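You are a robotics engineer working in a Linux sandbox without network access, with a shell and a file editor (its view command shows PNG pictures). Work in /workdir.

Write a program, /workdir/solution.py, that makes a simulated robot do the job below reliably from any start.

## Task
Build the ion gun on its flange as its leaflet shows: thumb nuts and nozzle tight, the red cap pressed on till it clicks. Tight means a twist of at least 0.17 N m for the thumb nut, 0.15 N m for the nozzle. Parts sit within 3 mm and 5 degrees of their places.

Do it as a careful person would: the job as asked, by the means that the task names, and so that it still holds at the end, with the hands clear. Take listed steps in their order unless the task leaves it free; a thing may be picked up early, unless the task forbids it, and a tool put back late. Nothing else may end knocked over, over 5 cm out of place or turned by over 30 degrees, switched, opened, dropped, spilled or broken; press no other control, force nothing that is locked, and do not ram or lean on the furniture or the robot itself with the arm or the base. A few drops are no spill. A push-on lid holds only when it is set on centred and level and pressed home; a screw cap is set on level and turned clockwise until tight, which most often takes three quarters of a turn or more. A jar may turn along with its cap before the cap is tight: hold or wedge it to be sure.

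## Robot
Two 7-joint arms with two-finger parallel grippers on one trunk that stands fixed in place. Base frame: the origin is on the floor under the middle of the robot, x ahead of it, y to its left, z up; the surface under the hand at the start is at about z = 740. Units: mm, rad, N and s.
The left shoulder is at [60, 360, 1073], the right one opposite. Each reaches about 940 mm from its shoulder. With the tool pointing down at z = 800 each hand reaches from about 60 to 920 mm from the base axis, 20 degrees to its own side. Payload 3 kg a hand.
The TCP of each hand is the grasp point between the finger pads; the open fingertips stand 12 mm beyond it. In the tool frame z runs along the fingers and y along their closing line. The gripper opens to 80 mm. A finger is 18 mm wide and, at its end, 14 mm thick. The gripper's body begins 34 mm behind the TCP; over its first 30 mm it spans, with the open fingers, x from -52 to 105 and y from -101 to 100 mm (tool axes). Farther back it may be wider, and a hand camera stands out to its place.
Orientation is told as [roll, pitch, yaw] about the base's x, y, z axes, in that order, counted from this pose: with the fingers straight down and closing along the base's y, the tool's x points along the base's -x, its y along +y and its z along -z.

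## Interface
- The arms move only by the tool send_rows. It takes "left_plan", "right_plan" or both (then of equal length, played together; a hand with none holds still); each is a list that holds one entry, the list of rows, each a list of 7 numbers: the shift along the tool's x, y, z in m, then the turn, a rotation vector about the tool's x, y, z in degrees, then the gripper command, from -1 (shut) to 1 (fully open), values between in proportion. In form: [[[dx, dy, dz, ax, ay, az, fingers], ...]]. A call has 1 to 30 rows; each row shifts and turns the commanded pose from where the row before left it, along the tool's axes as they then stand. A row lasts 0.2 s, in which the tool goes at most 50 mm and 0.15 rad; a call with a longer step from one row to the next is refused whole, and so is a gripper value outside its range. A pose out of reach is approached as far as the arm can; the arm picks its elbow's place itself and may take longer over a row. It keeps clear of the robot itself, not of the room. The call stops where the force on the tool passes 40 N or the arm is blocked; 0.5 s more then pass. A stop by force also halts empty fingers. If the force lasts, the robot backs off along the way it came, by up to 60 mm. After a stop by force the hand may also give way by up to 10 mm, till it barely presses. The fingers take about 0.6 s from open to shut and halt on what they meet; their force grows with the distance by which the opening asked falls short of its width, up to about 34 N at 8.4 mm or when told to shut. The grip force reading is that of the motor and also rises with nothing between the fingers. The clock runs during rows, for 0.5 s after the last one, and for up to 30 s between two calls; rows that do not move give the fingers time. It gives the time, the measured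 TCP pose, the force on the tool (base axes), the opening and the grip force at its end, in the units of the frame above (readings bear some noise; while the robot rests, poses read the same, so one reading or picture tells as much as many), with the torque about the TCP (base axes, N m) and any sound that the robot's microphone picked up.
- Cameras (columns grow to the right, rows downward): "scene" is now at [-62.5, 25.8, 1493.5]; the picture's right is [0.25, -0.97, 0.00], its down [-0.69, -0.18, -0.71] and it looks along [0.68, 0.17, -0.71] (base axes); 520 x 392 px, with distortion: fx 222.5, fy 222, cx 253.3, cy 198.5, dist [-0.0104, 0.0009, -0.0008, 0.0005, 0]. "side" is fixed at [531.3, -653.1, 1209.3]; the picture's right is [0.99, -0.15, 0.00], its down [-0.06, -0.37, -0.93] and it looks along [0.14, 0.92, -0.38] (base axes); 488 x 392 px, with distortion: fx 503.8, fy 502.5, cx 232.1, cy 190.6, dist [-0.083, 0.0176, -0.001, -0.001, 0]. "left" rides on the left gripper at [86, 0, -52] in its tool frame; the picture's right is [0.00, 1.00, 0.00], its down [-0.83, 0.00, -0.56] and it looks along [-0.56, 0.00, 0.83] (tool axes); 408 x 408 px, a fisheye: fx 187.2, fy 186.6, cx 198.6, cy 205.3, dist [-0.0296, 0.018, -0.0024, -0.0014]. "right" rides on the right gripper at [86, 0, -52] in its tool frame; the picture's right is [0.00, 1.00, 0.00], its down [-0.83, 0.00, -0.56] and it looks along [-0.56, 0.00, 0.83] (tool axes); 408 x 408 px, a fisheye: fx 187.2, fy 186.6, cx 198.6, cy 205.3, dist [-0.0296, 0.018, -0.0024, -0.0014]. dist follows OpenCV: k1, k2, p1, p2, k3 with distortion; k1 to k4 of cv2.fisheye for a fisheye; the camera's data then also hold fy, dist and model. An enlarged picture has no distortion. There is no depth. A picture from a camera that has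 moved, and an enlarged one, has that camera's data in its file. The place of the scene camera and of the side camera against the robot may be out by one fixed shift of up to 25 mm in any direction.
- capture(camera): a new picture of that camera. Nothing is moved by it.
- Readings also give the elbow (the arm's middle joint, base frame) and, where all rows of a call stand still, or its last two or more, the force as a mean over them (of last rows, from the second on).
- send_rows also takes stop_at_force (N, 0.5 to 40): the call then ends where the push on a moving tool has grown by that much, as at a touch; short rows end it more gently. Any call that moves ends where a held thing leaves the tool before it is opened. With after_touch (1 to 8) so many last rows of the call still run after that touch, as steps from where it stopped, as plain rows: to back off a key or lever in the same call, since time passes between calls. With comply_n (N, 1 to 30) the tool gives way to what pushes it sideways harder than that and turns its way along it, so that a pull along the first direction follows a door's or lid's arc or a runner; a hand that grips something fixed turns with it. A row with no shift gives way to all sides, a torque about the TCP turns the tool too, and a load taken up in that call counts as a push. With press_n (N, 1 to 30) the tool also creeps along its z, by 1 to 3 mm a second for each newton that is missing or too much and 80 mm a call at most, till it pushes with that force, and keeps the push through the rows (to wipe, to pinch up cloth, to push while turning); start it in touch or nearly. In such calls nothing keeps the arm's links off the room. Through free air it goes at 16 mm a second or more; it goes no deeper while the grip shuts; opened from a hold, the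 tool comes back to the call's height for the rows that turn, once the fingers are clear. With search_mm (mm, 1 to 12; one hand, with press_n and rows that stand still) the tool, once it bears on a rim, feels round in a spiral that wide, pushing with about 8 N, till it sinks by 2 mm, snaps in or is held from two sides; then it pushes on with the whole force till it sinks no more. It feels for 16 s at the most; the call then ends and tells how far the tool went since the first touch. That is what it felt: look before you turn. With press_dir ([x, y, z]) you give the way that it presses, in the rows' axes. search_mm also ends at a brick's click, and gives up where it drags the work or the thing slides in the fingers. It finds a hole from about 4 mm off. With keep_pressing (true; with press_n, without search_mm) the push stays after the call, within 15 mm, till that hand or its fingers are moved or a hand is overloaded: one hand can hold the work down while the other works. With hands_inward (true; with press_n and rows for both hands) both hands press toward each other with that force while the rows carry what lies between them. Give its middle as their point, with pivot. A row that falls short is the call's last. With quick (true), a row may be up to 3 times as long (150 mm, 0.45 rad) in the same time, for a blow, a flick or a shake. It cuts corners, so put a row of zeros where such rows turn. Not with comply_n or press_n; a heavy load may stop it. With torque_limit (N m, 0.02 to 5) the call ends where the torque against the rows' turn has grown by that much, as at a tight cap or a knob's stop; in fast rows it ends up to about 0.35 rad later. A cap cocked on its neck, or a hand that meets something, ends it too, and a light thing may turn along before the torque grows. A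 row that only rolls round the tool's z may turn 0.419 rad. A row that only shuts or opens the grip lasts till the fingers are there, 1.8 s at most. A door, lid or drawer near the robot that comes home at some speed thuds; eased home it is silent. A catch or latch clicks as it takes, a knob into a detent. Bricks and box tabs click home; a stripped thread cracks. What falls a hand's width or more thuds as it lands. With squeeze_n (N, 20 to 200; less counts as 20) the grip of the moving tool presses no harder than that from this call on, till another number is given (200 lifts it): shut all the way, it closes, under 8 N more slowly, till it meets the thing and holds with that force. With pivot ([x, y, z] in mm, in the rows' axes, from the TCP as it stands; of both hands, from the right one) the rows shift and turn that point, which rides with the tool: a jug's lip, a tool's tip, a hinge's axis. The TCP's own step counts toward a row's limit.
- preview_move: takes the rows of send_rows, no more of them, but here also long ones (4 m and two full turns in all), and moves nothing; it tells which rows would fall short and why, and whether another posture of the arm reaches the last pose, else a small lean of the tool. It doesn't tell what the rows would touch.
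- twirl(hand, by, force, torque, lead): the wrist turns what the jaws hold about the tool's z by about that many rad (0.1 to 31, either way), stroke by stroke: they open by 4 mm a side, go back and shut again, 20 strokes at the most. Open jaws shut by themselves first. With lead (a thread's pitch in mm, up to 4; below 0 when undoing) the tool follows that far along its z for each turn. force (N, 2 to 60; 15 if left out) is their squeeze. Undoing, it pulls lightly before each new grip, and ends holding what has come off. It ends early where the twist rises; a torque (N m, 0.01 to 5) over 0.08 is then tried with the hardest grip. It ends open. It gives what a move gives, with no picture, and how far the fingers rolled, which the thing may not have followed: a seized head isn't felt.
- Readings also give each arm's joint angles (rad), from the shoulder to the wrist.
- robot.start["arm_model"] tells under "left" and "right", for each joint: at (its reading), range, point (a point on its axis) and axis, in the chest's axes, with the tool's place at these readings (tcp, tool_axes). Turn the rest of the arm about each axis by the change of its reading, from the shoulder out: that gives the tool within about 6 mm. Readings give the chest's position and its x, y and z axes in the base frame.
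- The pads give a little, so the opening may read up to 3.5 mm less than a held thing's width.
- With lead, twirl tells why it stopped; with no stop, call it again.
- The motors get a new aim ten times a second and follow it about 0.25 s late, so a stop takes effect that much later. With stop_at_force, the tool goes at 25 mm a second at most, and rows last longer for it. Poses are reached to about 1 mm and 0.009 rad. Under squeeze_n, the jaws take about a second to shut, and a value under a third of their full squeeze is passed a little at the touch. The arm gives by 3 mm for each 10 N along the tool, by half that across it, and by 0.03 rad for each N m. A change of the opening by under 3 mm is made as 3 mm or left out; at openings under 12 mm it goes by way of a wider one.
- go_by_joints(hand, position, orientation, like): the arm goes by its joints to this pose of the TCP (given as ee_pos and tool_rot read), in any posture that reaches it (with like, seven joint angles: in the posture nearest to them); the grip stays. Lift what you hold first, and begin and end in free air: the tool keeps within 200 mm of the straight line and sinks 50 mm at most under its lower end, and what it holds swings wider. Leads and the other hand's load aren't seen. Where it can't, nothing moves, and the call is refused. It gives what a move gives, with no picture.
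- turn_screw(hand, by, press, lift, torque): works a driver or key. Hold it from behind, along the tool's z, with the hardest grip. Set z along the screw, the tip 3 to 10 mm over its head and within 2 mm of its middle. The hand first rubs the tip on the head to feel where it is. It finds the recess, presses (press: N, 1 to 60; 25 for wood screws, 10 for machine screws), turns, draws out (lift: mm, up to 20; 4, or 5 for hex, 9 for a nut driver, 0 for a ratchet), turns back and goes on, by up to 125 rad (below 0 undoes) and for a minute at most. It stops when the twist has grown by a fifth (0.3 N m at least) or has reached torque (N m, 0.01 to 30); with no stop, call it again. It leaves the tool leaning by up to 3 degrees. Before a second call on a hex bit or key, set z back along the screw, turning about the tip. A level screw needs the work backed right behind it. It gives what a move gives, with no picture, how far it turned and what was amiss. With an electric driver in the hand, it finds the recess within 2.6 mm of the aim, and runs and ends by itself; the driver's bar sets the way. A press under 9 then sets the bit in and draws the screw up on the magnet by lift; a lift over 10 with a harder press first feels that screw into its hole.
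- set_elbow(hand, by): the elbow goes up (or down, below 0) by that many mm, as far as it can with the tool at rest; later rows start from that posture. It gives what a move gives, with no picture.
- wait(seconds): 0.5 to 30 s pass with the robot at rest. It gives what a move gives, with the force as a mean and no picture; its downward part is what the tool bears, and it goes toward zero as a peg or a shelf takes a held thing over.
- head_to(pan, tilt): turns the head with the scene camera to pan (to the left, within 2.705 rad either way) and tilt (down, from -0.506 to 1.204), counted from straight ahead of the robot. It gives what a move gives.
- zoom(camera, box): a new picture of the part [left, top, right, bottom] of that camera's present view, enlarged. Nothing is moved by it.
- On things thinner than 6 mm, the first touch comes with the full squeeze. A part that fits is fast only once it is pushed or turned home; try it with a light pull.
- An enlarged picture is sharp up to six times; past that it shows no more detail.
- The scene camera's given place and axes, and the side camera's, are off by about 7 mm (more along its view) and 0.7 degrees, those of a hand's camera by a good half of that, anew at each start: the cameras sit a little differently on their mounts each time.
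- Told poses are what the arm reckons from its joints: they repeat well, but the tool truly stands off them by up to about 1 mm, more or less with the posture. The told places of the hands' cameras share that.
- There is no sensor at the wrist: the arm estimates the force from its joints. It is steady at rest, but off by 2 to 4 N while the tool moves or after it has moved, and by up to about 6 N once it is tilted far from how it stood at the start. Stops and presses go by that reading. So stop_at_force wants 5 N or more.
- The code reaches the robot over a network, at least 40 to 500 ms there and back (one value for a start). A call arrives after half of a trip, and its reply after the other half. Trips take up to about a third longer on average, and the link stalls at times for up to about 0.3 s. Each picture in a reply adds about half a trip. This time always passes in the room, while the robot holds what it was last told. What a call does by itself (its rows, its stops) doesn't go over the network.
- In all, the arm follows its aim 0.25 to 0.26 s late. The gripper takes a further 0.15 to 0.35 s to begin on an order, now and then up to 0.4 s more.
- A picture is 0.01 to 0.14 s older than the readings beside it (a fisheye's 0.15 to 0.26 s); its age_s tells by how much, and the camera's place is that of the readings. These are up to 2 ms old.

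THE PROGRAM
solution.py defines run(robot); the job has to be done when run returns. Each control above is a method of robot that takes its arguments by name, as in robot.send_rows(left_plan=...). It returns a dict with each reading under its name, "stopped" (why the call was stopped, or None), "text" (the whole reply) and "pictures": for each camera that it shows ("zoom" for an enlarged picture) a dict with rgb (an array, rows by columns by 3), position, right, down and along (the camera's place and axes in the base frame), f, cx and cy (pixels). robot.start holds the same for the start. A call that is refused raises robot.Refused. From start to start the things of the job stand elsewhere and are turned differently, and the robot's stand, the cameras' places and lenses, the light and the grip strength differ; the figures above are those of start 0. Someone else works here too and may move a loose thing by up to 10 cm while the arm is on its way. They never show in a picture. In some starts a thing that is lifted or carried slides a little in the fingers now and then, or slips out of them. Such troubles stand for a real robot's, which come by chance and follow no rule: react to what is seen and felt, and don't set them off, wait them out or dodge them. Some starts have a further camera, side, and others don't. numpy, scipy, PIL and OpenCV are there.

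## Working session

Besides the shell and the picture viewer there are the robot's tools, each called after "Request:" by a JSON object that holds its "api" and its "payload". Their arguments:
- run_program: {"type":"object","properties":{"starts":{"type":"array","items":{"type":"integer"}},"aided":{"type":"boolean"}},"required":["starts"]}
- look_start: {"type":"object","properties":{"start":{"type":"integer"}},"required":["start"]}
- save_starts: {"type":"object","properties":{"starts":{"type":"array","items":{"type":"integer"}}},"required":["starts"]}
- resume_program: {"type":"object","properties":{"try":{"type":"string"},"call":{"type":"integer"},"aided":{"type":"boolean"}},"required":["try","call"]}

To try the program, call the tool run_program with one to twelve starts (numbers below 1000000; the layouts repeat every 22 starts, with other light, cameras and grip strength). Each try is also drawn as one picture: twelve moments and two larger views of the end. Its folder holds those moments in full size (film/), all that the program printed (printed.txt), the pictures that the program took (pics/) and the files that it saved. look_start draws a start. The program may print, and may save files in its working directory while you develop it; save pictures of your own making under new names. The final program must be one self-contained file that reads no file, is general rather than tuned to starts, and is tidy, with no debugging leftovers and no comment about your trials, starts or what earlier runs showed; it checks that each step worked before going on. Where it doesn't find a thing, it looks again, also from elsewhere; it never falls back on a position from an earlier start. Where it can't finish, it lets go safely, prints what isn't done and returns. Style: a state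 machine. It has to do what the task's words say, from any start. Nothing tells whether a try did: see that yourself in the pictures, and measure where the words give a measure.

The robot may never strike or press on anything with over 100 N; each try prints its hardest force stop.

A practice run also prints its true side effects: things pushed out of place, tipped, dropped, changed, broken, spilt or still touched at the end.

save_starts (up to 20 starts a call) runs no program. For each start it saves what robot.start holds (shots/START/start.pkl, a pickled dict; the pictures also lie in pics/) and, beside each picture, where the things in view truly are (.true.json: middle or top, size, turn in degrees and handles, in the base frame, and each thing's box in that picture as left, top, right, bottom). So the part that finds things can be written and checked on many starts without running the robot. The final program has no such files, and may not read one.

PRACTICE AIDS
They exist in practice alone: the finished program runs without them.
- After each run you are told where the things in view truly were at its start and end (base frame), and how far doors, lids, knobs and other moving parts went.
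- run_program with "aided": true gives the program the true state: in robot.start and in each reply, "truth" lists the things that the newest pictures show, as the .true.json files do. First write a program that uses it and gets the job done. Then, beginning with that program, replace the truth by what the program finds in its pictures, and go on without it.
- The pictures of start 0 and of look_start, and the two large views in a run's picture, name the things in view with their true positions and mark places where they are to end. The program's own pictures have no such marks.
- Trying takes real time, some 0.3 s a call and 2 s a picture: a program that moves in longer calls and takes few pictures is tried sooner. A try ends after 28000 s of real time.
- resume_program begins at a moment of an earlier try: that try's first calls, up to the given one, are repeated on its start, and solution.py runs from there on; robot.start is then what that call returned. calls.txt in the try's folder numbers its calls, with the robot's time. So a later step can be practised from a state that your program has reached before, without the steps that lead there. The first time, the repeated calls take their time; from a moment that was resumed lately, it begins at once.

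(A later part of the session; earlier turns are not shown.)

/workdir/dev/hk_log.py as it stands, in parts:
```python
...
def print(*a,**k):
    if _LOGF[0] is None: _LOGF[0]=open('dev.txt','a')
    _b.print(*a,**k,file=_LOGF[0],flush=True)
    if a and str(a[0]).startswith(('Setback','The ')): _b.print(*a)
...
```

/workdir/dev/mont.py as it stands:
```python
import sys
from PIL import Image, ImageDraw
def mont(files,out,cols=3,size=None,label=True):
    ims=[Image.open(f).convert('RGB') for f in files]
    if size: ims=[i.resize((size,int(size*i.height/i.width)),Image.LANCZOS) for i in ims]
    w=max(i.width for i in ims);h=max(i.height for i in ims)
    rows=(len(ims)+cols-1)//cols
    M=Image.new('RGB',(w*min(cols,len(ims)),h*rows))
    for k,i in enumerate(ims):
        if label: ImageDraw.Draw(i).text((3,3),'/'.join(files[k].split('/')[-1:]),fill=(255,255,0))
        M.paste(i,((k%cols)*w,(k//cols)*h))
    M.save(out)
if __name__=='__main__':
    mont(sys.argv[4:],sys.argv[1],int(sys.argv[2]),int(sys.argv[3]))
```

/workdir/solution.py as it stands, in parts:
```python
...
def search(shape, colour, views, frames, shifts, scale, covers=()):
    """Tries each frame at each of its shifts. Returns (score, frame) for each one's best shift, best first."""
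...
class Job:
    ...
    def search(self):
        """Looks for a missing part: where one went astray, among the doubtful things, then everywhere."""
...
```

Request:
{"api": "run_program", "payload": {"starts": [127,128,129,130,131,132,133,134,135,136]}}

```text
start 127: the program ran to its end; ended at 1349 s after 964 calls; force stops 0; side effects: none; picture: runs/034_start127/film.png
truly, at the start (base frame, mm): ring magnet middle [612.0, 269.0, 754.0], turned 85.0 degrees; cathode middle [629.0, 189.0, 757.0], turned -94.0 degrees; long spacer middle [568.0, -157.0, 752.0], turned -45.0 degrees; long spacer middle [643.0, -54.0, 764.0], turned -41.0 degrees; long spacer middle [875.0, -191.0, 752.0], turned -14.0 degrees; anode plate middle [701.0, 262.0, 759.0], turned -96.0 degrees; medium spacer middle [559.0, -206.0, 748.0], turned -101.0 degrees; medium spacer middle [557.0, -21.0, 748.0], turned -51.0 degrees; medium spacer middle [797.0, -147.0, 760.0], turned -96.0 degrees; extractor plate middle [825.0, 250.0, 758.0], turned -96.0 degrees; short spacer middle [692.0, -226.0, 758.0], turned 42.0 degrees; short spacer middle [866.0, -314.0, 746.0], turned 62.0 degrees; short spacer middle [747.0, -382.0, 746.0], turned -138.0 degrees; front plate middle [606.0, 65.0, 758.0], turned -157.0 degrees; aperture insert middle [745.0, 184.0, 759.0], turned 28.0 degrees; thumb nut middle [661.0, -299.0, 750.0], turned -124.0 degrees
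truly, at the end (base frame, mm): ring magnet middle [727.0, 14.0, 775.0], turned -67.0 degrees; cathode middle [727.0, 14.0, 785.0], turned -131.0 degrees; long spacer middle [712.0, 49.0, 782.0], turned -52.0 degrees; long spacer middle [765.0, 8.0, 782.0], turned -54.0 degrees; long spacer middle [704.0, -17.0, 782.0], turned 38.0 degrees; anode plate middle [736.0, 13.0, 801.0], turned -97.0 degrees; medium spacer middle [712.0, 48.0, 804.0], turned -138.0 degrees; medium spacer middle [704.0, -16.0, 804.0], turned -134.0 degrees; medium spacer middle [764.0, 9.0, 804.0], turned -102.0 degrees; extractor plate middle [737.0, 13.0, 818.0], turned -97.0 degrees; short spacer middle [765.0, 9.0, 821.0], turned 66.0 degrees; short spacer middle [704.0, -17.0, 821.0], turned 76.0 degrees; short spacer middle [712.0, 49.0, 821.0], turned -130.0 degrees; front plate middle [721.0, 6.0, 834.0], turned 143.0 degrees; aperture insert middle [727.0, 14.0, 842.0], turned 21.0 degrees; thumb nut middle [764.0, 9.0, 840.0], turned 174.0 degrees
Fitted: ring magnet
Fitted: cathode
Fitted: long spacer
Fitted: long spacer
Fitted: long spacer
Fitted: anode plate
Fitted: medium spacer
Fitted: medium spacer
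Fitted: medium spacer
Fitted: extractor plate
Fitted: short spacer
Fitted: short spacer
Fitted: short spacer
Fitted: front plate
Fitted: thumb nut
Fitted: thumb nut
Fitted: thumb nut
Fitted: aperture insert
Fitted: nozzle
Fitted: red cap
The ion gun is built.

start 128: the program ran to its end; ended at 2021 s after 1200 calls; force stops 0; side effects: none; picture: runs/034_start128/film.png
truly, at the start (base frame, mm): ring magnet middle [595.0, 50.0, 757.0], turned 164.0 degrees; cathode middle [568.0, -42.0, 749.0], turned 84.0 degrees; long spacer middle [592.0, 162.0, 752.0], turned -35.0 degrees; long spacer middle [679.0, -70.0, 764.0], turned -123.0 degrees; long spacer middle [843.0, -80.0, 764.0], turned 115.0 degrees; anode plate middle [701.0, 370.0, 759.0], turned 24.0 degrees; medium spacer middle [709.0, -61.0, 760.0], turned -103.0 degrees; medium spacer middle [659.0, 15.0, 760.0], turned 103.0 degrees; medium spacer middle [799.0, -78.0, 760.0], turned -96.0 degrees; extractor plate middle [830.0, 319.0, 758.0], turned -96.0 degrees; short spacer middle [840.0, -148.0, 758.0], turned 18.0 degrees; short spacer middle [734.0, -246.0, 746.0], turned -154.0 degrees; short spacer middle [714.0, -97.0, 758.0], turned -59.0 degrees; front plate middle [813.0, 200.0, 758.0], turned -96.0 degrees; aperture insert middle [591.0, 207.0, 747.0], turned -160.0 degrees; thumb nut middle [797.0, -273.0, 750.0], turned -130.0 degrees
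truly, at the end (base frame, mm): ring magnet middle [730.0, 83.0, 775.0], turned 157.0 degrees; cathode middle [730.0, 83.0, 785.0], turned 164.0 degrees; long spacer middle [715.0, 119.0, 782.0], turned -42.0 degrees; long spacer middle [768.0, 78.0, 782.0], turned -114.0 degrees; long spacer middle [707.0, 53.0, 782.0], turned 98.0 degrees; anode plate middle [726.0, 92.0, 801.0], turned 23.0 degrees; medium spacer middle [715.0, 118.0, 804.0], turned -111.0 degrees; medium spacer middle [767.0, 78.0, 804.0], turned 95.0 degrees; medium spacer middle [707.0, 53.0, 804.0], turned -88.0 degrees; extractor plate middle [740.0, 82.0, 818.0], turned -97.0 degrees; short spacer middle [715.0, 118.0, 821.0], turned -70.0 degrees; short spacer middle [707.0, 53.0, 821.0], turned -161.0 degrees; short spacer middle [767.0, 78.0, 821.0], turned -86.0 degrees; front plate middle [740.0, 82.0, 834.0], turned -97.0 degrees; aperture insert middle [730.0, 83.0, 842.0], turned 150.0 degrees; thumb nut middle [707.0, 53.0, 840.0], turned -179.0 degrees
Fitted: ring magnet
Fitted: cathode
Fitted: long spacer
Fitted: long spacer
Fitted: long spacer
Setback: the left hand was stopped: stopped in row 5 (left hand): the held thing left the tool; the commanded pose is now the measured one
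The anode plate has slipped out of the fingers.
Setback: the left hand was stopped: stopped in row 3 (left hand): the held thing left the tool; the commanded pose is now the measured one
The anode plate has slipped out of the fingers.
Setback: the left hand was stopped: stopped in row 4 (left hand): the held thing left the tool; the commanded pose is now the measured one
The anode plate has slipped out of the fingers.
Fitted: anode plate
Fitted: medium spacer
Fitted: medium spacer
Fitted: medium spacer
Fitted: extractor plate
Fitted: short spacer
Fitted: short spacer
Fitted: short spacer
Fitted: front plate
Fitted: thumb nut
Fitted: thumb nut
Fitted: thumb nut
Fitted: aperture insert
Setback: the left hand was stopped: stopped in row 4 (left hand): the held thing left the tool; the commanded pose is now the measured one
The nozzle has slipped out of the fingers.
Fitted: nozzle
Fitted: red cap
The ion gun is built.

start 129: the program ran to its end; ended at 1514 s after 1083 calls; force stops 0; side effects: none; picture: runs/034_start129/film.png
truly, at the start (base frame, mm): ring magnet middle [666.0, 241.0, 757.0], turned 33.0 degrees; cathode middle [555.0, -36.0, 745.0], turned 32.0 degrees; long spacer middle [630.0, 55.0, 764.0], turned -9.0 degrees; long spacer middle [565.0, 11.0, 752.0], turned -176.0 degrees; long spacer middle [794.0, 24.0, 764.0], turned -89.0 degrees; anode plate middle [661.0, 415.0, 759.0], turned -171.0 degrees; medium spacer middle [566.0, -98.0, 748.0], turned -86.0 degrees; medium spacer middle [664.0, 302.0, 760.0], turned -9.0 degrees; medium spacer middle [838.0, -26.0, 760.0], turned 121.0 degrees; extractor plate middle [778.0, 374.0, 758.0], turned -89.0 degrees; short spacer middle [598.0, -102.0, 758.0], turned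 141.0 degrees; short spacer middle [680.0, -267.0, 746.0], turned 174.0 degrees; short spacer middle [691.0, -190.0, 746.0], turned 43.0 degrees; front plate middle [775.0, 253.0, 758.0], turned -89.0 degrees; aperture insert middle [598.0, 342.0, 759.0], turned 110.0 degrees; thumb nut middle [737.0, -225.0, 750.0], turned -3.0 degrees
truly, at the end (base frame, mm): ring magnet middle [707.0, 127.0, 775.0], turned 32.0 degrees; cathode middle [707.0, 127.0, 785.0], turned -134.0 degrees; long spacer middle [745.0, 127.0, 782.0], turned -9.0 degrees; long spacer middle [688.0, 160.0, 782.0], turned -176.0 degrees; long spacer middle [687.0, 95.0, 782.0], turned -135.0 degrees; anode plate middle [702.0, 119.0, 801.0], turned 150.0 degrees; medium spacer middle [688.0, 160.0, 804.0], turned 18.0 degrees; medium spacer middle [744.0, 127.0, 804.0], turned -24.0 degrees; medium spacer middle [688.0, 95.0, 804.0], turned 121.0 degrees; extractor plate middle [717.0, 128.0, 818.0], turned -90.0 degrees; short spacer middle [744.0, 127.0, 821.0], turned 140.0 degrees; short spacer middle [688.0, 161.0, 821.0], turned -140.0 degrees; short spacer middle [688.0, 94.0, 821.0], turned 11.0 degrees; front plate middle [717.0, 127.0, 834.0], turned -91.0 degrees; aperture insert middle [707.0, 126.0, 842.0], turned 109.0 degrees; thumb nut middle [688.0, 160.0, 840.0], turned -33.0 degrees
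Fitted: ring magnet
Setback: the cathode is not seen where it was
Fitted: cathode
Fitted: long spacer
Fitted: long spacer
Fitted: long spacer
Fitted: anode plate
Fitted: medium spacer
Fitted: medium spacer
Fitted: medium spacer
Fitted: extractor plate
Fitted: short spacer
Fitted: short spacer
Fitted: short spacer
Fitted: front plate
Fitted: thumb nut
Fitted: thumb nut
Fitted: thumb nut
Fitted: aperture insert
Fitted: nozzle
Fitted: red cap
The ion gun is built.

start 130: the program ran to its end; ended at 1608 s after 1083 calls; force stops 0; side effects: none; picture: runs/034_start130/film.png
truly, at the start (base frame, mm): ring magnet middle [616.0, 121.0, 757.0], turned 152.0 degrees; cathode middle [575.0, 207.0, 745.0], turned -108.0 degrees; long spacer middle [646.0, -2.0, 764.0], turned -7.0 degrees; long spacer middle [541.0, 26.0, 746.0], turned 95.0 degrees; long spacer middle [858.0, -45.0, 746.0], turned -97.0 degrees; anode plate middle [638.0, 385.0, 759.0], turned -160.0 degrees; medium spacer middle [553.0, 13.0, 748.0], turned 147.0 degrees; medium spacer middle [613.0, 62.0, 760.0], turned -120.0 degrees; medium spacer middle [760.0, -48.0, 760.0], turned -132.0 degrees; extractor plate middle [818.0, 375.0, 758.0], turned -97.0 degrees; short spacer middle [600.0, -109.0, 758.0], turned -180.0 degrees; short spacer middle [621.0, -221.0, 746.0], turned -165.0 degrees; short spacer middle [565.0, -42.0, 758.0], turned 66.0 degrees; front plate middle [798.0, 256.0, 758.0], turned -97.0 degrees; aperture insert middle [735.0, 444.0, 759.0], turned -121.0 degrees; thumb nut middle [800.0, -195.0, 750.0], turned 54.0 degrees
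truly, at the end (base frame, mm): ring magnet middle [714.0, 141.0, 775.0], turned 99.0 degrees; cathode middle [714.0, 141.0, 785.0], turned 4.0 degrees; long spacer middle [752.0, 135.0, 782.0], turned -4.0 degrees; long spacer middle [691.0, 111.0, 782.0], turned -53.0 degrees; long spacer middle [700.0, 176.0, 782.0], turned -159.0 degrees; anode plate middle [709.0, 134.0, 801.0], turned 142.0 degrees; medium spacer middle [691.0, 111.0, 804.0], turned 146.0 degrees; medium spacer middle [701.0, 176.0, 804.0], turned -128.0 degrees; medium spacer middle [752.0, 135.0, 804.0], turned -145.0 degrees; extractor plate middle [724.0, 139.0, 818.0], turned -99.0 degrees; short spacer middle [752.0, 135.0, 821.0], turned 172.0 degrees; short spacer middle [690.0, 111.0, 821.0], turned -173.0 degrees; short spacer middle [700.0, 176.0, 821.0], turned 57.0 degrees; front plate middle [724.0, 140.0, 834.0], turned -98.0 degrees; aperture insert middle [714.0, 141.0, 842.0], turned -129.0 degrees; thumb nut middle [691.0, 111.0, 840.0], turned 6.0 degrees
Fitted: ring magnet
Fitted: cathode
Fitted: long spacer
Fitted: long spacer
Setback: the long spacer is not seen where it was
Fitted: long spacer
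Fitted: anode plate
Fitted: medium spacer
Fitted: medium spacer
Fitted: medium spacer
Fitted: extractor plate
Fitted: short spacer
Fitted: short spacer
Fitted: short spacer
Fitted: front plate
Fitted: thumb nut
Fitted: thumb nut
Fitted: thumb nut
Fitted: aperture insert
Fitted: nozzle
Fitted: red cap
The ion gun is built.

start 131: the program ran to its end; ended at 1465 s after 959 calls; force stops 0; side effects: none; picture: runs/034_start131/film.png
truly, at the start (base frame, mm): ring magnet middle [577.0, -76.0, 757.0], turned -39.0 degrees; cathode middle [561.0, 332.0, 749.0], turned 76.0 degrees; long spacer middle [638.0, 220.0, 764.0], turned 157.0 degrees; long spacer middle [656.0, -99.0, 764.0], turned -176.0 degrees; long spacer middle [834.0, -120.0, 752.0], turned -111.0 degrees; anode plate middle [674.0, 360.0, 759.0], turned -27.0 degrees; medium spacer middle [539.0, 31.0, 746.0], turned -97.0 degrees; medium spacer middle [711.0, -102.0, 760.0], turned -20.0 degrees; medium spacer middle [790.0, -101.0, 760.0], turned -73.0 degrees; extractor plate middle [783.0, 307.0, 758.0], turned -93.0 degrees; short spacer middle [650.0, -304.0, 746.0], turned 40.0 degrees; short spacer middle [560.0, -156.0, 758.0], turned 175.0 degrees; short spacer middle [761.0, -181.0, 758.0], turned -141.0 degrees; front plate middle [772.0, 187.0, 758.0], turned -93.0 degrees; aperture insert middle [577.0, 270.0, 759.0], turned 120.0 degrees; thumb nut middle [598.0, -272.0, 750.0], turned -73.0 degrees
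truly, at the end (base frame, mm): ring magnet middle [697.0, 66.0, 775.0], turned -102.0 degrees; cathode middle [698.0, 66.0, 785.0], turned -18.0 degrees; long spacer middle [681.0, 100.0, 782.0], turned 152.0 degrees; long spacer middle [735.0, 63.0, 782.0], turned -161.0 degrees; long spacer middle [676.0, 34.0, 782.0], turned -147.0 degrees; anode plate middle [694.0, 75.0, 801.0], turned 26.0 degrees; medium spacer middle [675.0, 34.0, 804.0], turned -154.0 degrees; medium spacer middle [736.0, 63.0, 804.0], turned -25.0 degrees; medium spacer middle [681.0, 100.0, 804.0], turned -78.0 degrees; extractor plate middle [707.0, 66.0, 818.0], turned -94.0 degrees; short spacer middle [676.0, 35.0, 821.0], turned 35.0 degrees; short spacer middle [735.0, 64.0, 821.0], turned 172.0 degrees; short spacer middle [680.0, 100.0, 821.0], turned -126.0 degrees; front plate middle [706.0, 65.0, 834.0], turned -94.0 degrees; aperture insert middle [697.0, 66.0, 842.0], turned 87.0 degrees; thumb nut middle [735.0, 63.0, 840.0], turned -81.0 degrees
Fitted: ring magnet
Setback: the cathode is not seen where it was
Fitted: cathode
Fitted: long spacer
Fitted: long spacer
Fitted: long spacer
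Fitted: anode plate
Fitted: medium spacer
Fitted: medium spacer
Fitted: medium spacer
Fitted: extractor plate
Fitted: short spacer
Fitted: short spacer
Fitted: short spacer
Fitted: front plate
Fitted: thumb nut
Fitted: thumb nut
Fitted: thumb nut
Fitted: aperture insert
Fitted: nozzle
Fitted: red cap
The ion gun is built.

start 132: the program ran to its end; ended at 1333 s after 952 calls; force stops 0; side effects: none; picture: runs/034_start132/film.png
truly, at the start (base frame, mm): ring magnet middle [565.0, 434.0, 757.0], turned -24.0 degrees; cathode middle [641.0, 311.0, 757.0], turned 114.0 degrees; long spacer middle [652.0, 85.0, 764.0], turned 168.0 degrees; long spacer middle [561.0, 364.0, 764.0], turned 175.0 degrees; long spacer middle [778.0, 68.0, 764.0], turned 18.0 degrees; anode plate middle [660.0, 426.0, 759.0], turned 10.0 degrees; medium spacer middle [686.0, 351.0, 760.0], turned -69.0 degrees; medium spacer middle [604.0, 306.0, 760.0], turned 40.0 degrees; medium spacer middle [808.0, 74.0, 760.0], turned 153.0 degrees; extractor plate middle [767.0, 478.0, 758.0], turned -90.0 degrees; short spacer middle [661.0, -33.0, 758.0], turned 157.0 degrees; short spacer middle [583.0, 51.0, 758.0], turned -89.0 degrees; front plate middle [762.0, 358.0, 758.0], turned -90.0 degrees; aperture insert middle [577.0, 487.0, 759.0], turned -175.0 degrees; thumb nut middle [660.0, -85.0, 750.0], turned -66.0 degrees; thumb nut middle [696.0, 17.0, 762.0], turned 167.0 degrees
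truly, at the end (base frame, mm): ring magnet middle [693.0, 233.0, 775.0], turned -9.0 degrees; cathode middle [693.0, 233.0, 785.0], turned 84.0 degrees; long spacer middle [675.0, 266.0, 782.0], turned 165.0 degrees; long spacer middle [731.0, 232.0, 782.0], turned 171.0 degrees; long spacer middle [673.0, 200.0, 782.0], turned 10.0 degrees; anode plate middle [689.0, 241.0, 801.0], turned 29.0 degrees; medium spacer middle [731.0, 232.0, 804.0], turned -86.0 degrees; medium spacer middle [674.0, 266.0, 804.0], turned 40.0 degrees; medium spacer middle [673.0, 200.0, 804.0], turned -177.0 degrees; extractor plate middle [702.0, 232.0, 819.0], turned -91.0 degrees; short spacer middle [731.0, 232.0, 821.0], turned 156.0 degrees; short spacer middle [675.0, 266.0, 821.0], turned -105.0 degrees; short spacer middle [674.0, 200.0, 821.0], turned 41.0 degrees; front plate middle [703.0, 233.0, 834.0], turned -91.0 degrees; aperture insert middle [693.0, 233.0, 842.0], turned -177.0 degrees; thumb nut middle [675.0, 266.0, 840.0], turned -126.0 degrees
Fitted: ring magnet
Fitted: cathode
Fitted: long spacer
Fitted: long spacer
Fitted: long spacer
Fitted: anode plate
Fitted: medium spacer
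Fitted: medium spacer
Fitted: medium spacer
Fitted: extractor plate
Fitted: short spacer
Fitted: short spacer
Fitted: short spacer
Fitted: front plate
Fitted: thumb nut
Fitted: thumb nut
Fitted: thumb nut
Fitted: aperture insert
Fitted: nozzle
The red cap is not home yet.
Fitted: red cap
The ion gun is built.

start 133: the program ran to its end; ended at 1501 s after 1058 calls; force stops 0; side effects: none; picture: runs/034_start133/film.png
truly, at the start (base frame, mm): ring magnet middle [619.0, 267.0, 757.0], turned 90.0 degrees; cathode middle [594.0, 95.0, 757.0], turned 128.0 degrees; long spacer middle [564.0, 19.0, 752.0], turned -157.0 degrees; long spacer middle [668.0, 271.0, 764.0], turned 94.0 degrees; long spacer middle [808.0, -60.0, 764.0], turned -23.0 degrees; anode plate middle [526.0, 364.0, 755.0], turned 52.0 degrees; medium spacer middle [549.0, 186.0, 748.0], turned -123.0 degrees; medium spacer middle [621.0, 35.0, 760.0], turned 127.0 degrees; medium spacer middle [869.0, -41.0, 748.0], turned 91.0 degrees; extractor plate middle [750.0, 369.0, 758.0], turned -84.0 degrees; short spacer middle [677.0, -146.0, 758.0], turned -66.0 degrees; short spacer middle [609.0, -168.0, 758.0], turned 73.0 degrees; short spacer middle [759.0, -272.0, 746.0], turned 90.0 degrees; front plate middle [757.0, 249.0, 758.0], turned -84.0 degrees; aperture insert middle [668.0, 447.0, 747.0], turned -118.0 degrees; thumb nut middle [788.0, -230.0, 750.0], turned -102.0 degrees
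truly, at the end (base frame, mm): ring magnet middle [698.0, 118.0, 775.0], turned 34.0 degrees; cathode middle [699.0, 119.0, 785.0], turned 72.0 degrees; long spacer middle [678.0, 149.0, 782.0], turned -154.0 degrees; long spacer middle [737.0, 121.0, 782.0], turned 82.0 degrees; long spacer middle [683.0, 84.0, 782.0], turned -25.0 degrees; anode plate middle [694.0, 127.0, 801.0], turned 34.0 degrees; medium spacer middle [678.0, 150.0, 804.0], turned -125.0 degrees; medium spacer middle [737.0, 121.0, 804.0], turned 84.0 degrees; medium spacer middle [682.0, 84.0, 804.0], turned 43.0 degrees; extractor plate middle [708.0, 120.0, 818.0], turned -86.0 degrees; short spacer middle [737.0, 121.0, 821.0], turned -67.0 degrees; short spacer middle [677.0, 150.0, 821.0], turned 62.0 degrees; short spacer middle [682.0, 84.0, 821.0], turned 94.0 degrees; front plate middle [708.0, 120.0, 834.0], turned -86.0 degrees; aperture insert middle [699.0, 118.0, 842.0], turned -99.0 degrees; thumb nut middle [678.0, 150.0, 840.0], turned -141.0 degrees
Fitted: ring magnet
Fitted: cathode
Fitted: long spacer
Fitted: long spacer
Fitted: long spacer
Fitted: anode plate
Fitted: medium spacer
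Fitted: medium spacer
Fitted: medium spacer
Fitted: extractor plate
Fitted: short spacer
Fitted: short spacer
Fitted: short spacer
Fitted: front plate
Fitted: thumb nut
Fitted: thumb nut
Fitted: thumb nut
Fitted: aperture insert
Fitted: nozzle
Fitted: red cap
The ion gun is built.

start 134: the program ran to its end; ended at 1514 s after 1015 calls; force stops 0; side effects: none; picture: runs/034_start134/film.png
truly, at the start (base frame, mm): ring magnet middle [663.0, 360.0, 745.0], turned -142.0 degrees; cathode middle [611.0, 149.0, 757.0], turned -124.0 degrees; long spacer middle [698.0, 162.0, 764.0], turned 66.0 degrees; long spacer middle [655.0, 196.0, 764.0], turned 43.0 degrees; long spacer middle [870.0, -123.0, 752.0], turned 101.0 degrees; anode plate middle [651.0, 279.0, 759.0], turned -91.0 degrees; medium spacer middle [626.0, -40.0, 760.0], turned 118.0 degrees; medium spacer middle [551.0, -141.0, 746.0], turned -89.0 degrees; medium spacer middle [818.0, -156.0, 760.0], turned 154.0 degrees; extractor plate middle [776.0, 278.0, 758.0], turned -91.0 degrees; short spacer middle [696.0, -271.0, 758.0], turned -121.0 degrees; short spacer middle [607.0, -267.0, 758.0], turned -29.0 degrees; short spacer middle [820.0, -189.0, 758.0], turned 96.0 degrees; front plate middle [769.0, 158.0, 758.0], turned -91.0 degrees; aperture insert middle [581.0, 334.0, 759.0], turned 121.0 degrees; thumb nut middle [751.0, -325.0, 750.0], turned -130.0 degrees
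truly, at the end (base frame, mm): ring magnet middle [699.0, 34.0, 775.0], turned -114.0 degrees; cathode middle [699.0, 34.0, 785.0], turned -125.0 degrees; long spacer middle [680.0, 68.0, 782.0], turned 64.0 degrees; long spacer middle [737.0, 33.0, 782.0], turned 42.0 degrees; long spacer middle [679.0, 1.0, 782.0], turned 100.0 degrees; anode plate middle [708.0, 33.0, 801.0], turned -92.0 degrees; medium spacer middle [737.0, 33.0, 804.0], turned 72.0 degrees; medium spacer middle [678.0, 1.0, 804.0], turned 134.0 degrees; medium spacer middle [681.0, 67.0, 804.0], turned 152.0 degrees; extractor plate middle [708.0, 34.0, 819.0], turned -92.0 degrees; short spacer middle [681.0, 67.0, 821.0], turned -124.0 degrees; short spacer middle [737.0, 33.0, 821.0], turned -31.0 degrees; short spacer middle [678.0, 2.0, 821.0], turned 111.0 degrees; front plate middle [708.0, 33.0, 834.0], turned -92.0 degrees; aperture insert middle [699.0, 33.0, 842.0], turned 119.0 degrees; thumb nut middle [678.0, 2.0, 840.0], turned -71.0 degrees
Fitted: ring magnet
Fitted: cathode
Fitted: long spacer
Fitted: long spacer
Fitted: long spacer
Fitted: anode plate
Fitted: medium spacer
Fitted: medium spacer
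Fitted: medium spacer
Fitted: extractor plate
Fitted: short spacer
Fitted: short spacer
Fitted: short spacer
Fitted: front plate
Fitted: thumb nut
Fitted: thumb nut
Fitted: thumb nut
Fitted: aperture insert
Fitted: nozzle
Fitted: red cap
The ion gun is built.

start 135: the program ran to its end; ended at 1552 s after 1088 calls; force stops 0; side effects: none; picture: runs/034_start135/film.png
truly, at the start (base frame, mm): ring magnet middle [683.0, 231.0, 757.0], turned 109.0 degrees; cathode middle [646.0, 118.0, 757.0], turned 6.0 degrees; long spacer middle [563.0, -159.0, 752.0], turned -50.0 degrees; long spacer middle [705.0, 280.0, 764.0], turned 173.0 degrees; long spacer middle [841.0, -91.0, 764.0], turned 118.0 degrees; anode plate middle [646.0, 347.0, 759.0], turned 179.0 degrees; medium spacer middle [597.0, -42.0, 760.0], turned 151.0 degrees; medium spacer middle [570.0, -79.0, 748.0], turned 138.0 degrees; medium spacer middle [802.0, -55.0, 760.0], turned -95.0 degrees; extractor plate middle [829.0, 342.0, 758.0], turned -95.0 degrees; short spacer middle [874.0, -155.0, 746.0], turned 49.0 degrees; short spacer middle [627.0, -159.0, 758.0], turned -152.0 degrees; short spacer middle [819.0, -277.0, 746.0], turned -15.0 degrees; front plate middle [813.0, 223.0, 758.0], turned -95.0 degrees; aperture insert middle [682.0, 433.0, 747.0], turned 4.0 degrees; thumb nut middle [820.0, -258.0, 750.0], turned 62.0 degrees
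truly, at the end (base frame, mm): ring magnet middle [733.0, 105.0, 775.0], turned 116.0 degrees; cathode middle [733.0, 105.0, 785.0], turned -75.0 degrees; long spacer middle [717.0, 140.0, 782.0], turned -23.0 degrees; long spacer middle [771.0, 101.0, 782.0], turned 159.0 degrees; long spacer middle [711.0, 75.0, 782.0], turned 102.0 degrees; anode plate middle [728.0, 97.0, 801.0], turned 143.0 degrees; medium spacer middle [770.0, 100.0, 804.0], turned 145.0 degrees; medium spacer middle [710.0, 75.0, 804.0], turned 127.0 degrees; medium spacer middle [718.0, 140.0, 804.0], turned -98.0 degrees; extractor plate middle [742.0, 104.0, 819.0], turned -97.0 degrees; short spacer middle [718.0, 140.0, 821.0], turned 32.0 degrees; short spacer middle [771.0, 101.0, 821.0], turned -143.0 degrees; short spacer middle [710.0, 75.0, 821.0], turned -21.0 degrees; front plate middle [742.0, 104.0, 834.0], turned -97.0 degrees; aperture insert middle [733.0, 105.0, 842.0], turned 29.0 degrees; thumb nut middle [710.0, 74.0, 840.0], turned -26.0 degrees
Fitted: ring magnet
Fitted: cathode
Fitted: long spacer
Fitted: long spacer
Fitted: long spacer
Fitted: anode plate
Fitted: medium spacer
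Fitted: medium spacer
Fitted: medium spacer
Fitted: extractor plate
Fitted: short spacer
Fitted: short spacer
Fitted: short spacer
Fitted: front plate
Fitted: thumb nut
Fitted: thumb nut
Fitted: thumb nut
Fitted: aperture insert
Fitted: nozzle
The red cap is not home yet.
Fitted: red cap
The ion gun is built.

start 136: the program ran to its end; ended at 1881 s after 1079 calls; force stops 0; side effects: none; picture: runs/034_start136/film.png
truly, at the start (base frame, mm): ring magnet middle [709.0, 217.0, 757.0], turned 12.0 degrees; cathode middle [562.0, 117.0, 745.0], turned 16.0 degrees; long spacer middle [650.0, -63.0, 764.0], turned -33.0 degrees; long spacer middle [708.0, 172.0, 764.0], turned 102.0 degrees; long spacer middle [793.0, -42.0, 764.0], turned -91.0 degrees; anode plate middle [630.0, 385.0, 758.0], turned 112.0 degrees; medium spacer middle [559.0, -21.0, 748.0], turned -21.0 degrees; medium spacer middle [583.0, 216.0, 760.0], turned 109.0 degrees; medium spacer middle [806.0, -114.0, 760.0], turned -112.0 degrees; extractor plate middle [792.0, 309.0, 758.0], turned -91.0 degrees; short spacer middle [850.0, -243.0, 746.0], turned 173.0 degrees; short spacer middle [618.0, -239.0, 758.0], turned -137.0 degrees; front plate middle [784.0, 189.0, 758.0], turned -91.0 degrees; aperture insert middle [609.0, -25.0, 759.0], turned 38.0 degrees; thumb nut middle [850.0, -135.0, 750.0], turned -30.0 degrees; thumb nut middle [638.0, -141.0, 762.0], turned -12.0 degrees
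truly, at the end (base frame, mm): ring magnet middle [710.0, 65.0, 775.0], turned -6.0 degrees; cathode middle [710.0, 65.0, 785.0], turned -48.0 degrees; long spacer middle [689.0, 34.0, 782.0], turned -32.0 degrees; long spacer middle [748.0, 63.0, 782.0], turned 92.0 degrees; long spacer middle [693.0, 99.0, 782.0], turned -79.0 degrees; anode plate middle [706.0, 75.0, 801.0], turned 27.0 degrees; medium spacer middle [690.0, 34.0, 804.0], turned 6.0 degrees; medium spacer middle [693.0, 99.0, 804.0], turned 135.0 degrees; medium spacer middle [748.0, 64.0, 804.0], turned -119.0 degrees; extractor plate middle [719.0, 65.0, 818.0], turned -93.0 degrees; short spacer middle [690.0, 33.0, 821.0], turned 173.0 degrees; short spacer middle [693.0, 99.0, 821.0], turned 122.0 degrees; short spacer middle [748.0, 64.0, 821.0], turned -119.0 degrees; front plate middle [720.0, 65.0, 834.0], turned -93.0 degrees; aperture insert middle [710.0, 66.0, 842.0], turned -9.0 degrees; thumb nut middle [690.0, 34.0, 840.0], turned -81.0 degrees
Fitted: ring magnet
Fitted: cathode
Fitted: long spacer
Fitted: long spacer
Setback: the long spacer is not seen where it was
Fitted: long spacer
Fitted: anode plate
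Fitted: medium spacer
Fitted: medium spacer
Fitted: medium spacer
Fitted: extractor plate
Fitted: short spacer
Fitted: short spacer
Fitted: short spacer
Fitted: front plate
Fitted: thumb nut
Fitted: thumb nut
Fitted: thumb nut
Fitted: aperture insert
Fitted: nozzle
Fitted: red cap
The ion gun is built.
```

```bash
cd /workdir; cmp solution.py runs/034_start127/solution.py && echo "final file = tried file"
python3 - <<'EOF'
import glob,os,re,subprocess
noz,cap=[],[]
for s in range(127,137):
    run=f'runs/034_start{s}'
    seq=''.join(l.split()[3][0] for l in open(run+'/calls.txt'))
    pics=sorted(glob.glob(run+'/pics/*_zoom.png'),key=lambda p:int(os.path.basename(p).split('_')[0]))
    m=[m for m in re.finditer('sp+s{14,}z',seq) if re.search('zs{3,6}$',seq[:m.start()+1])]
    print(s,len(m),end='; ')
    noz.append(pics[seq[:m[3].end()-1].count('z')]); cap.append(pics[-1])
subprocess.run(['python3','dev/mont.py','/tmp/e.png','5','290']+noz+cap)
EOF
```

```text
final file = tried file
127 4; 128 4; 129 4; 130 4; 131 4; 132 4; 133 4; 134 4; 135 4; 136 4; 
```

View /tmp/e.png

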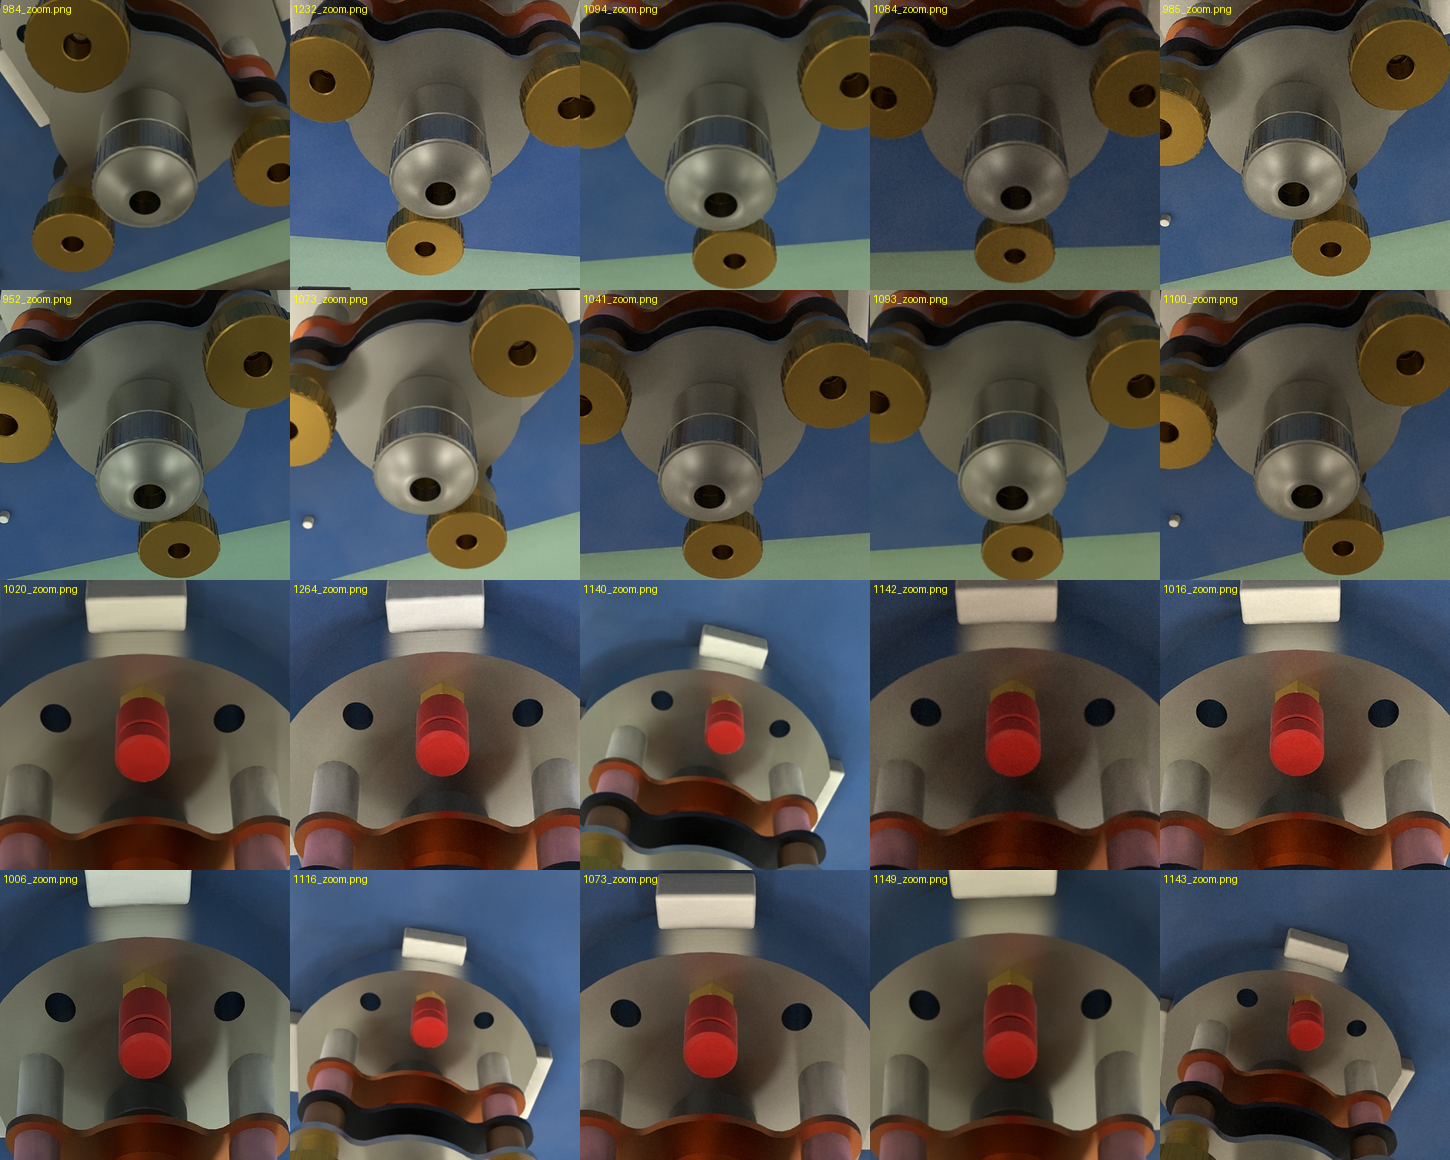

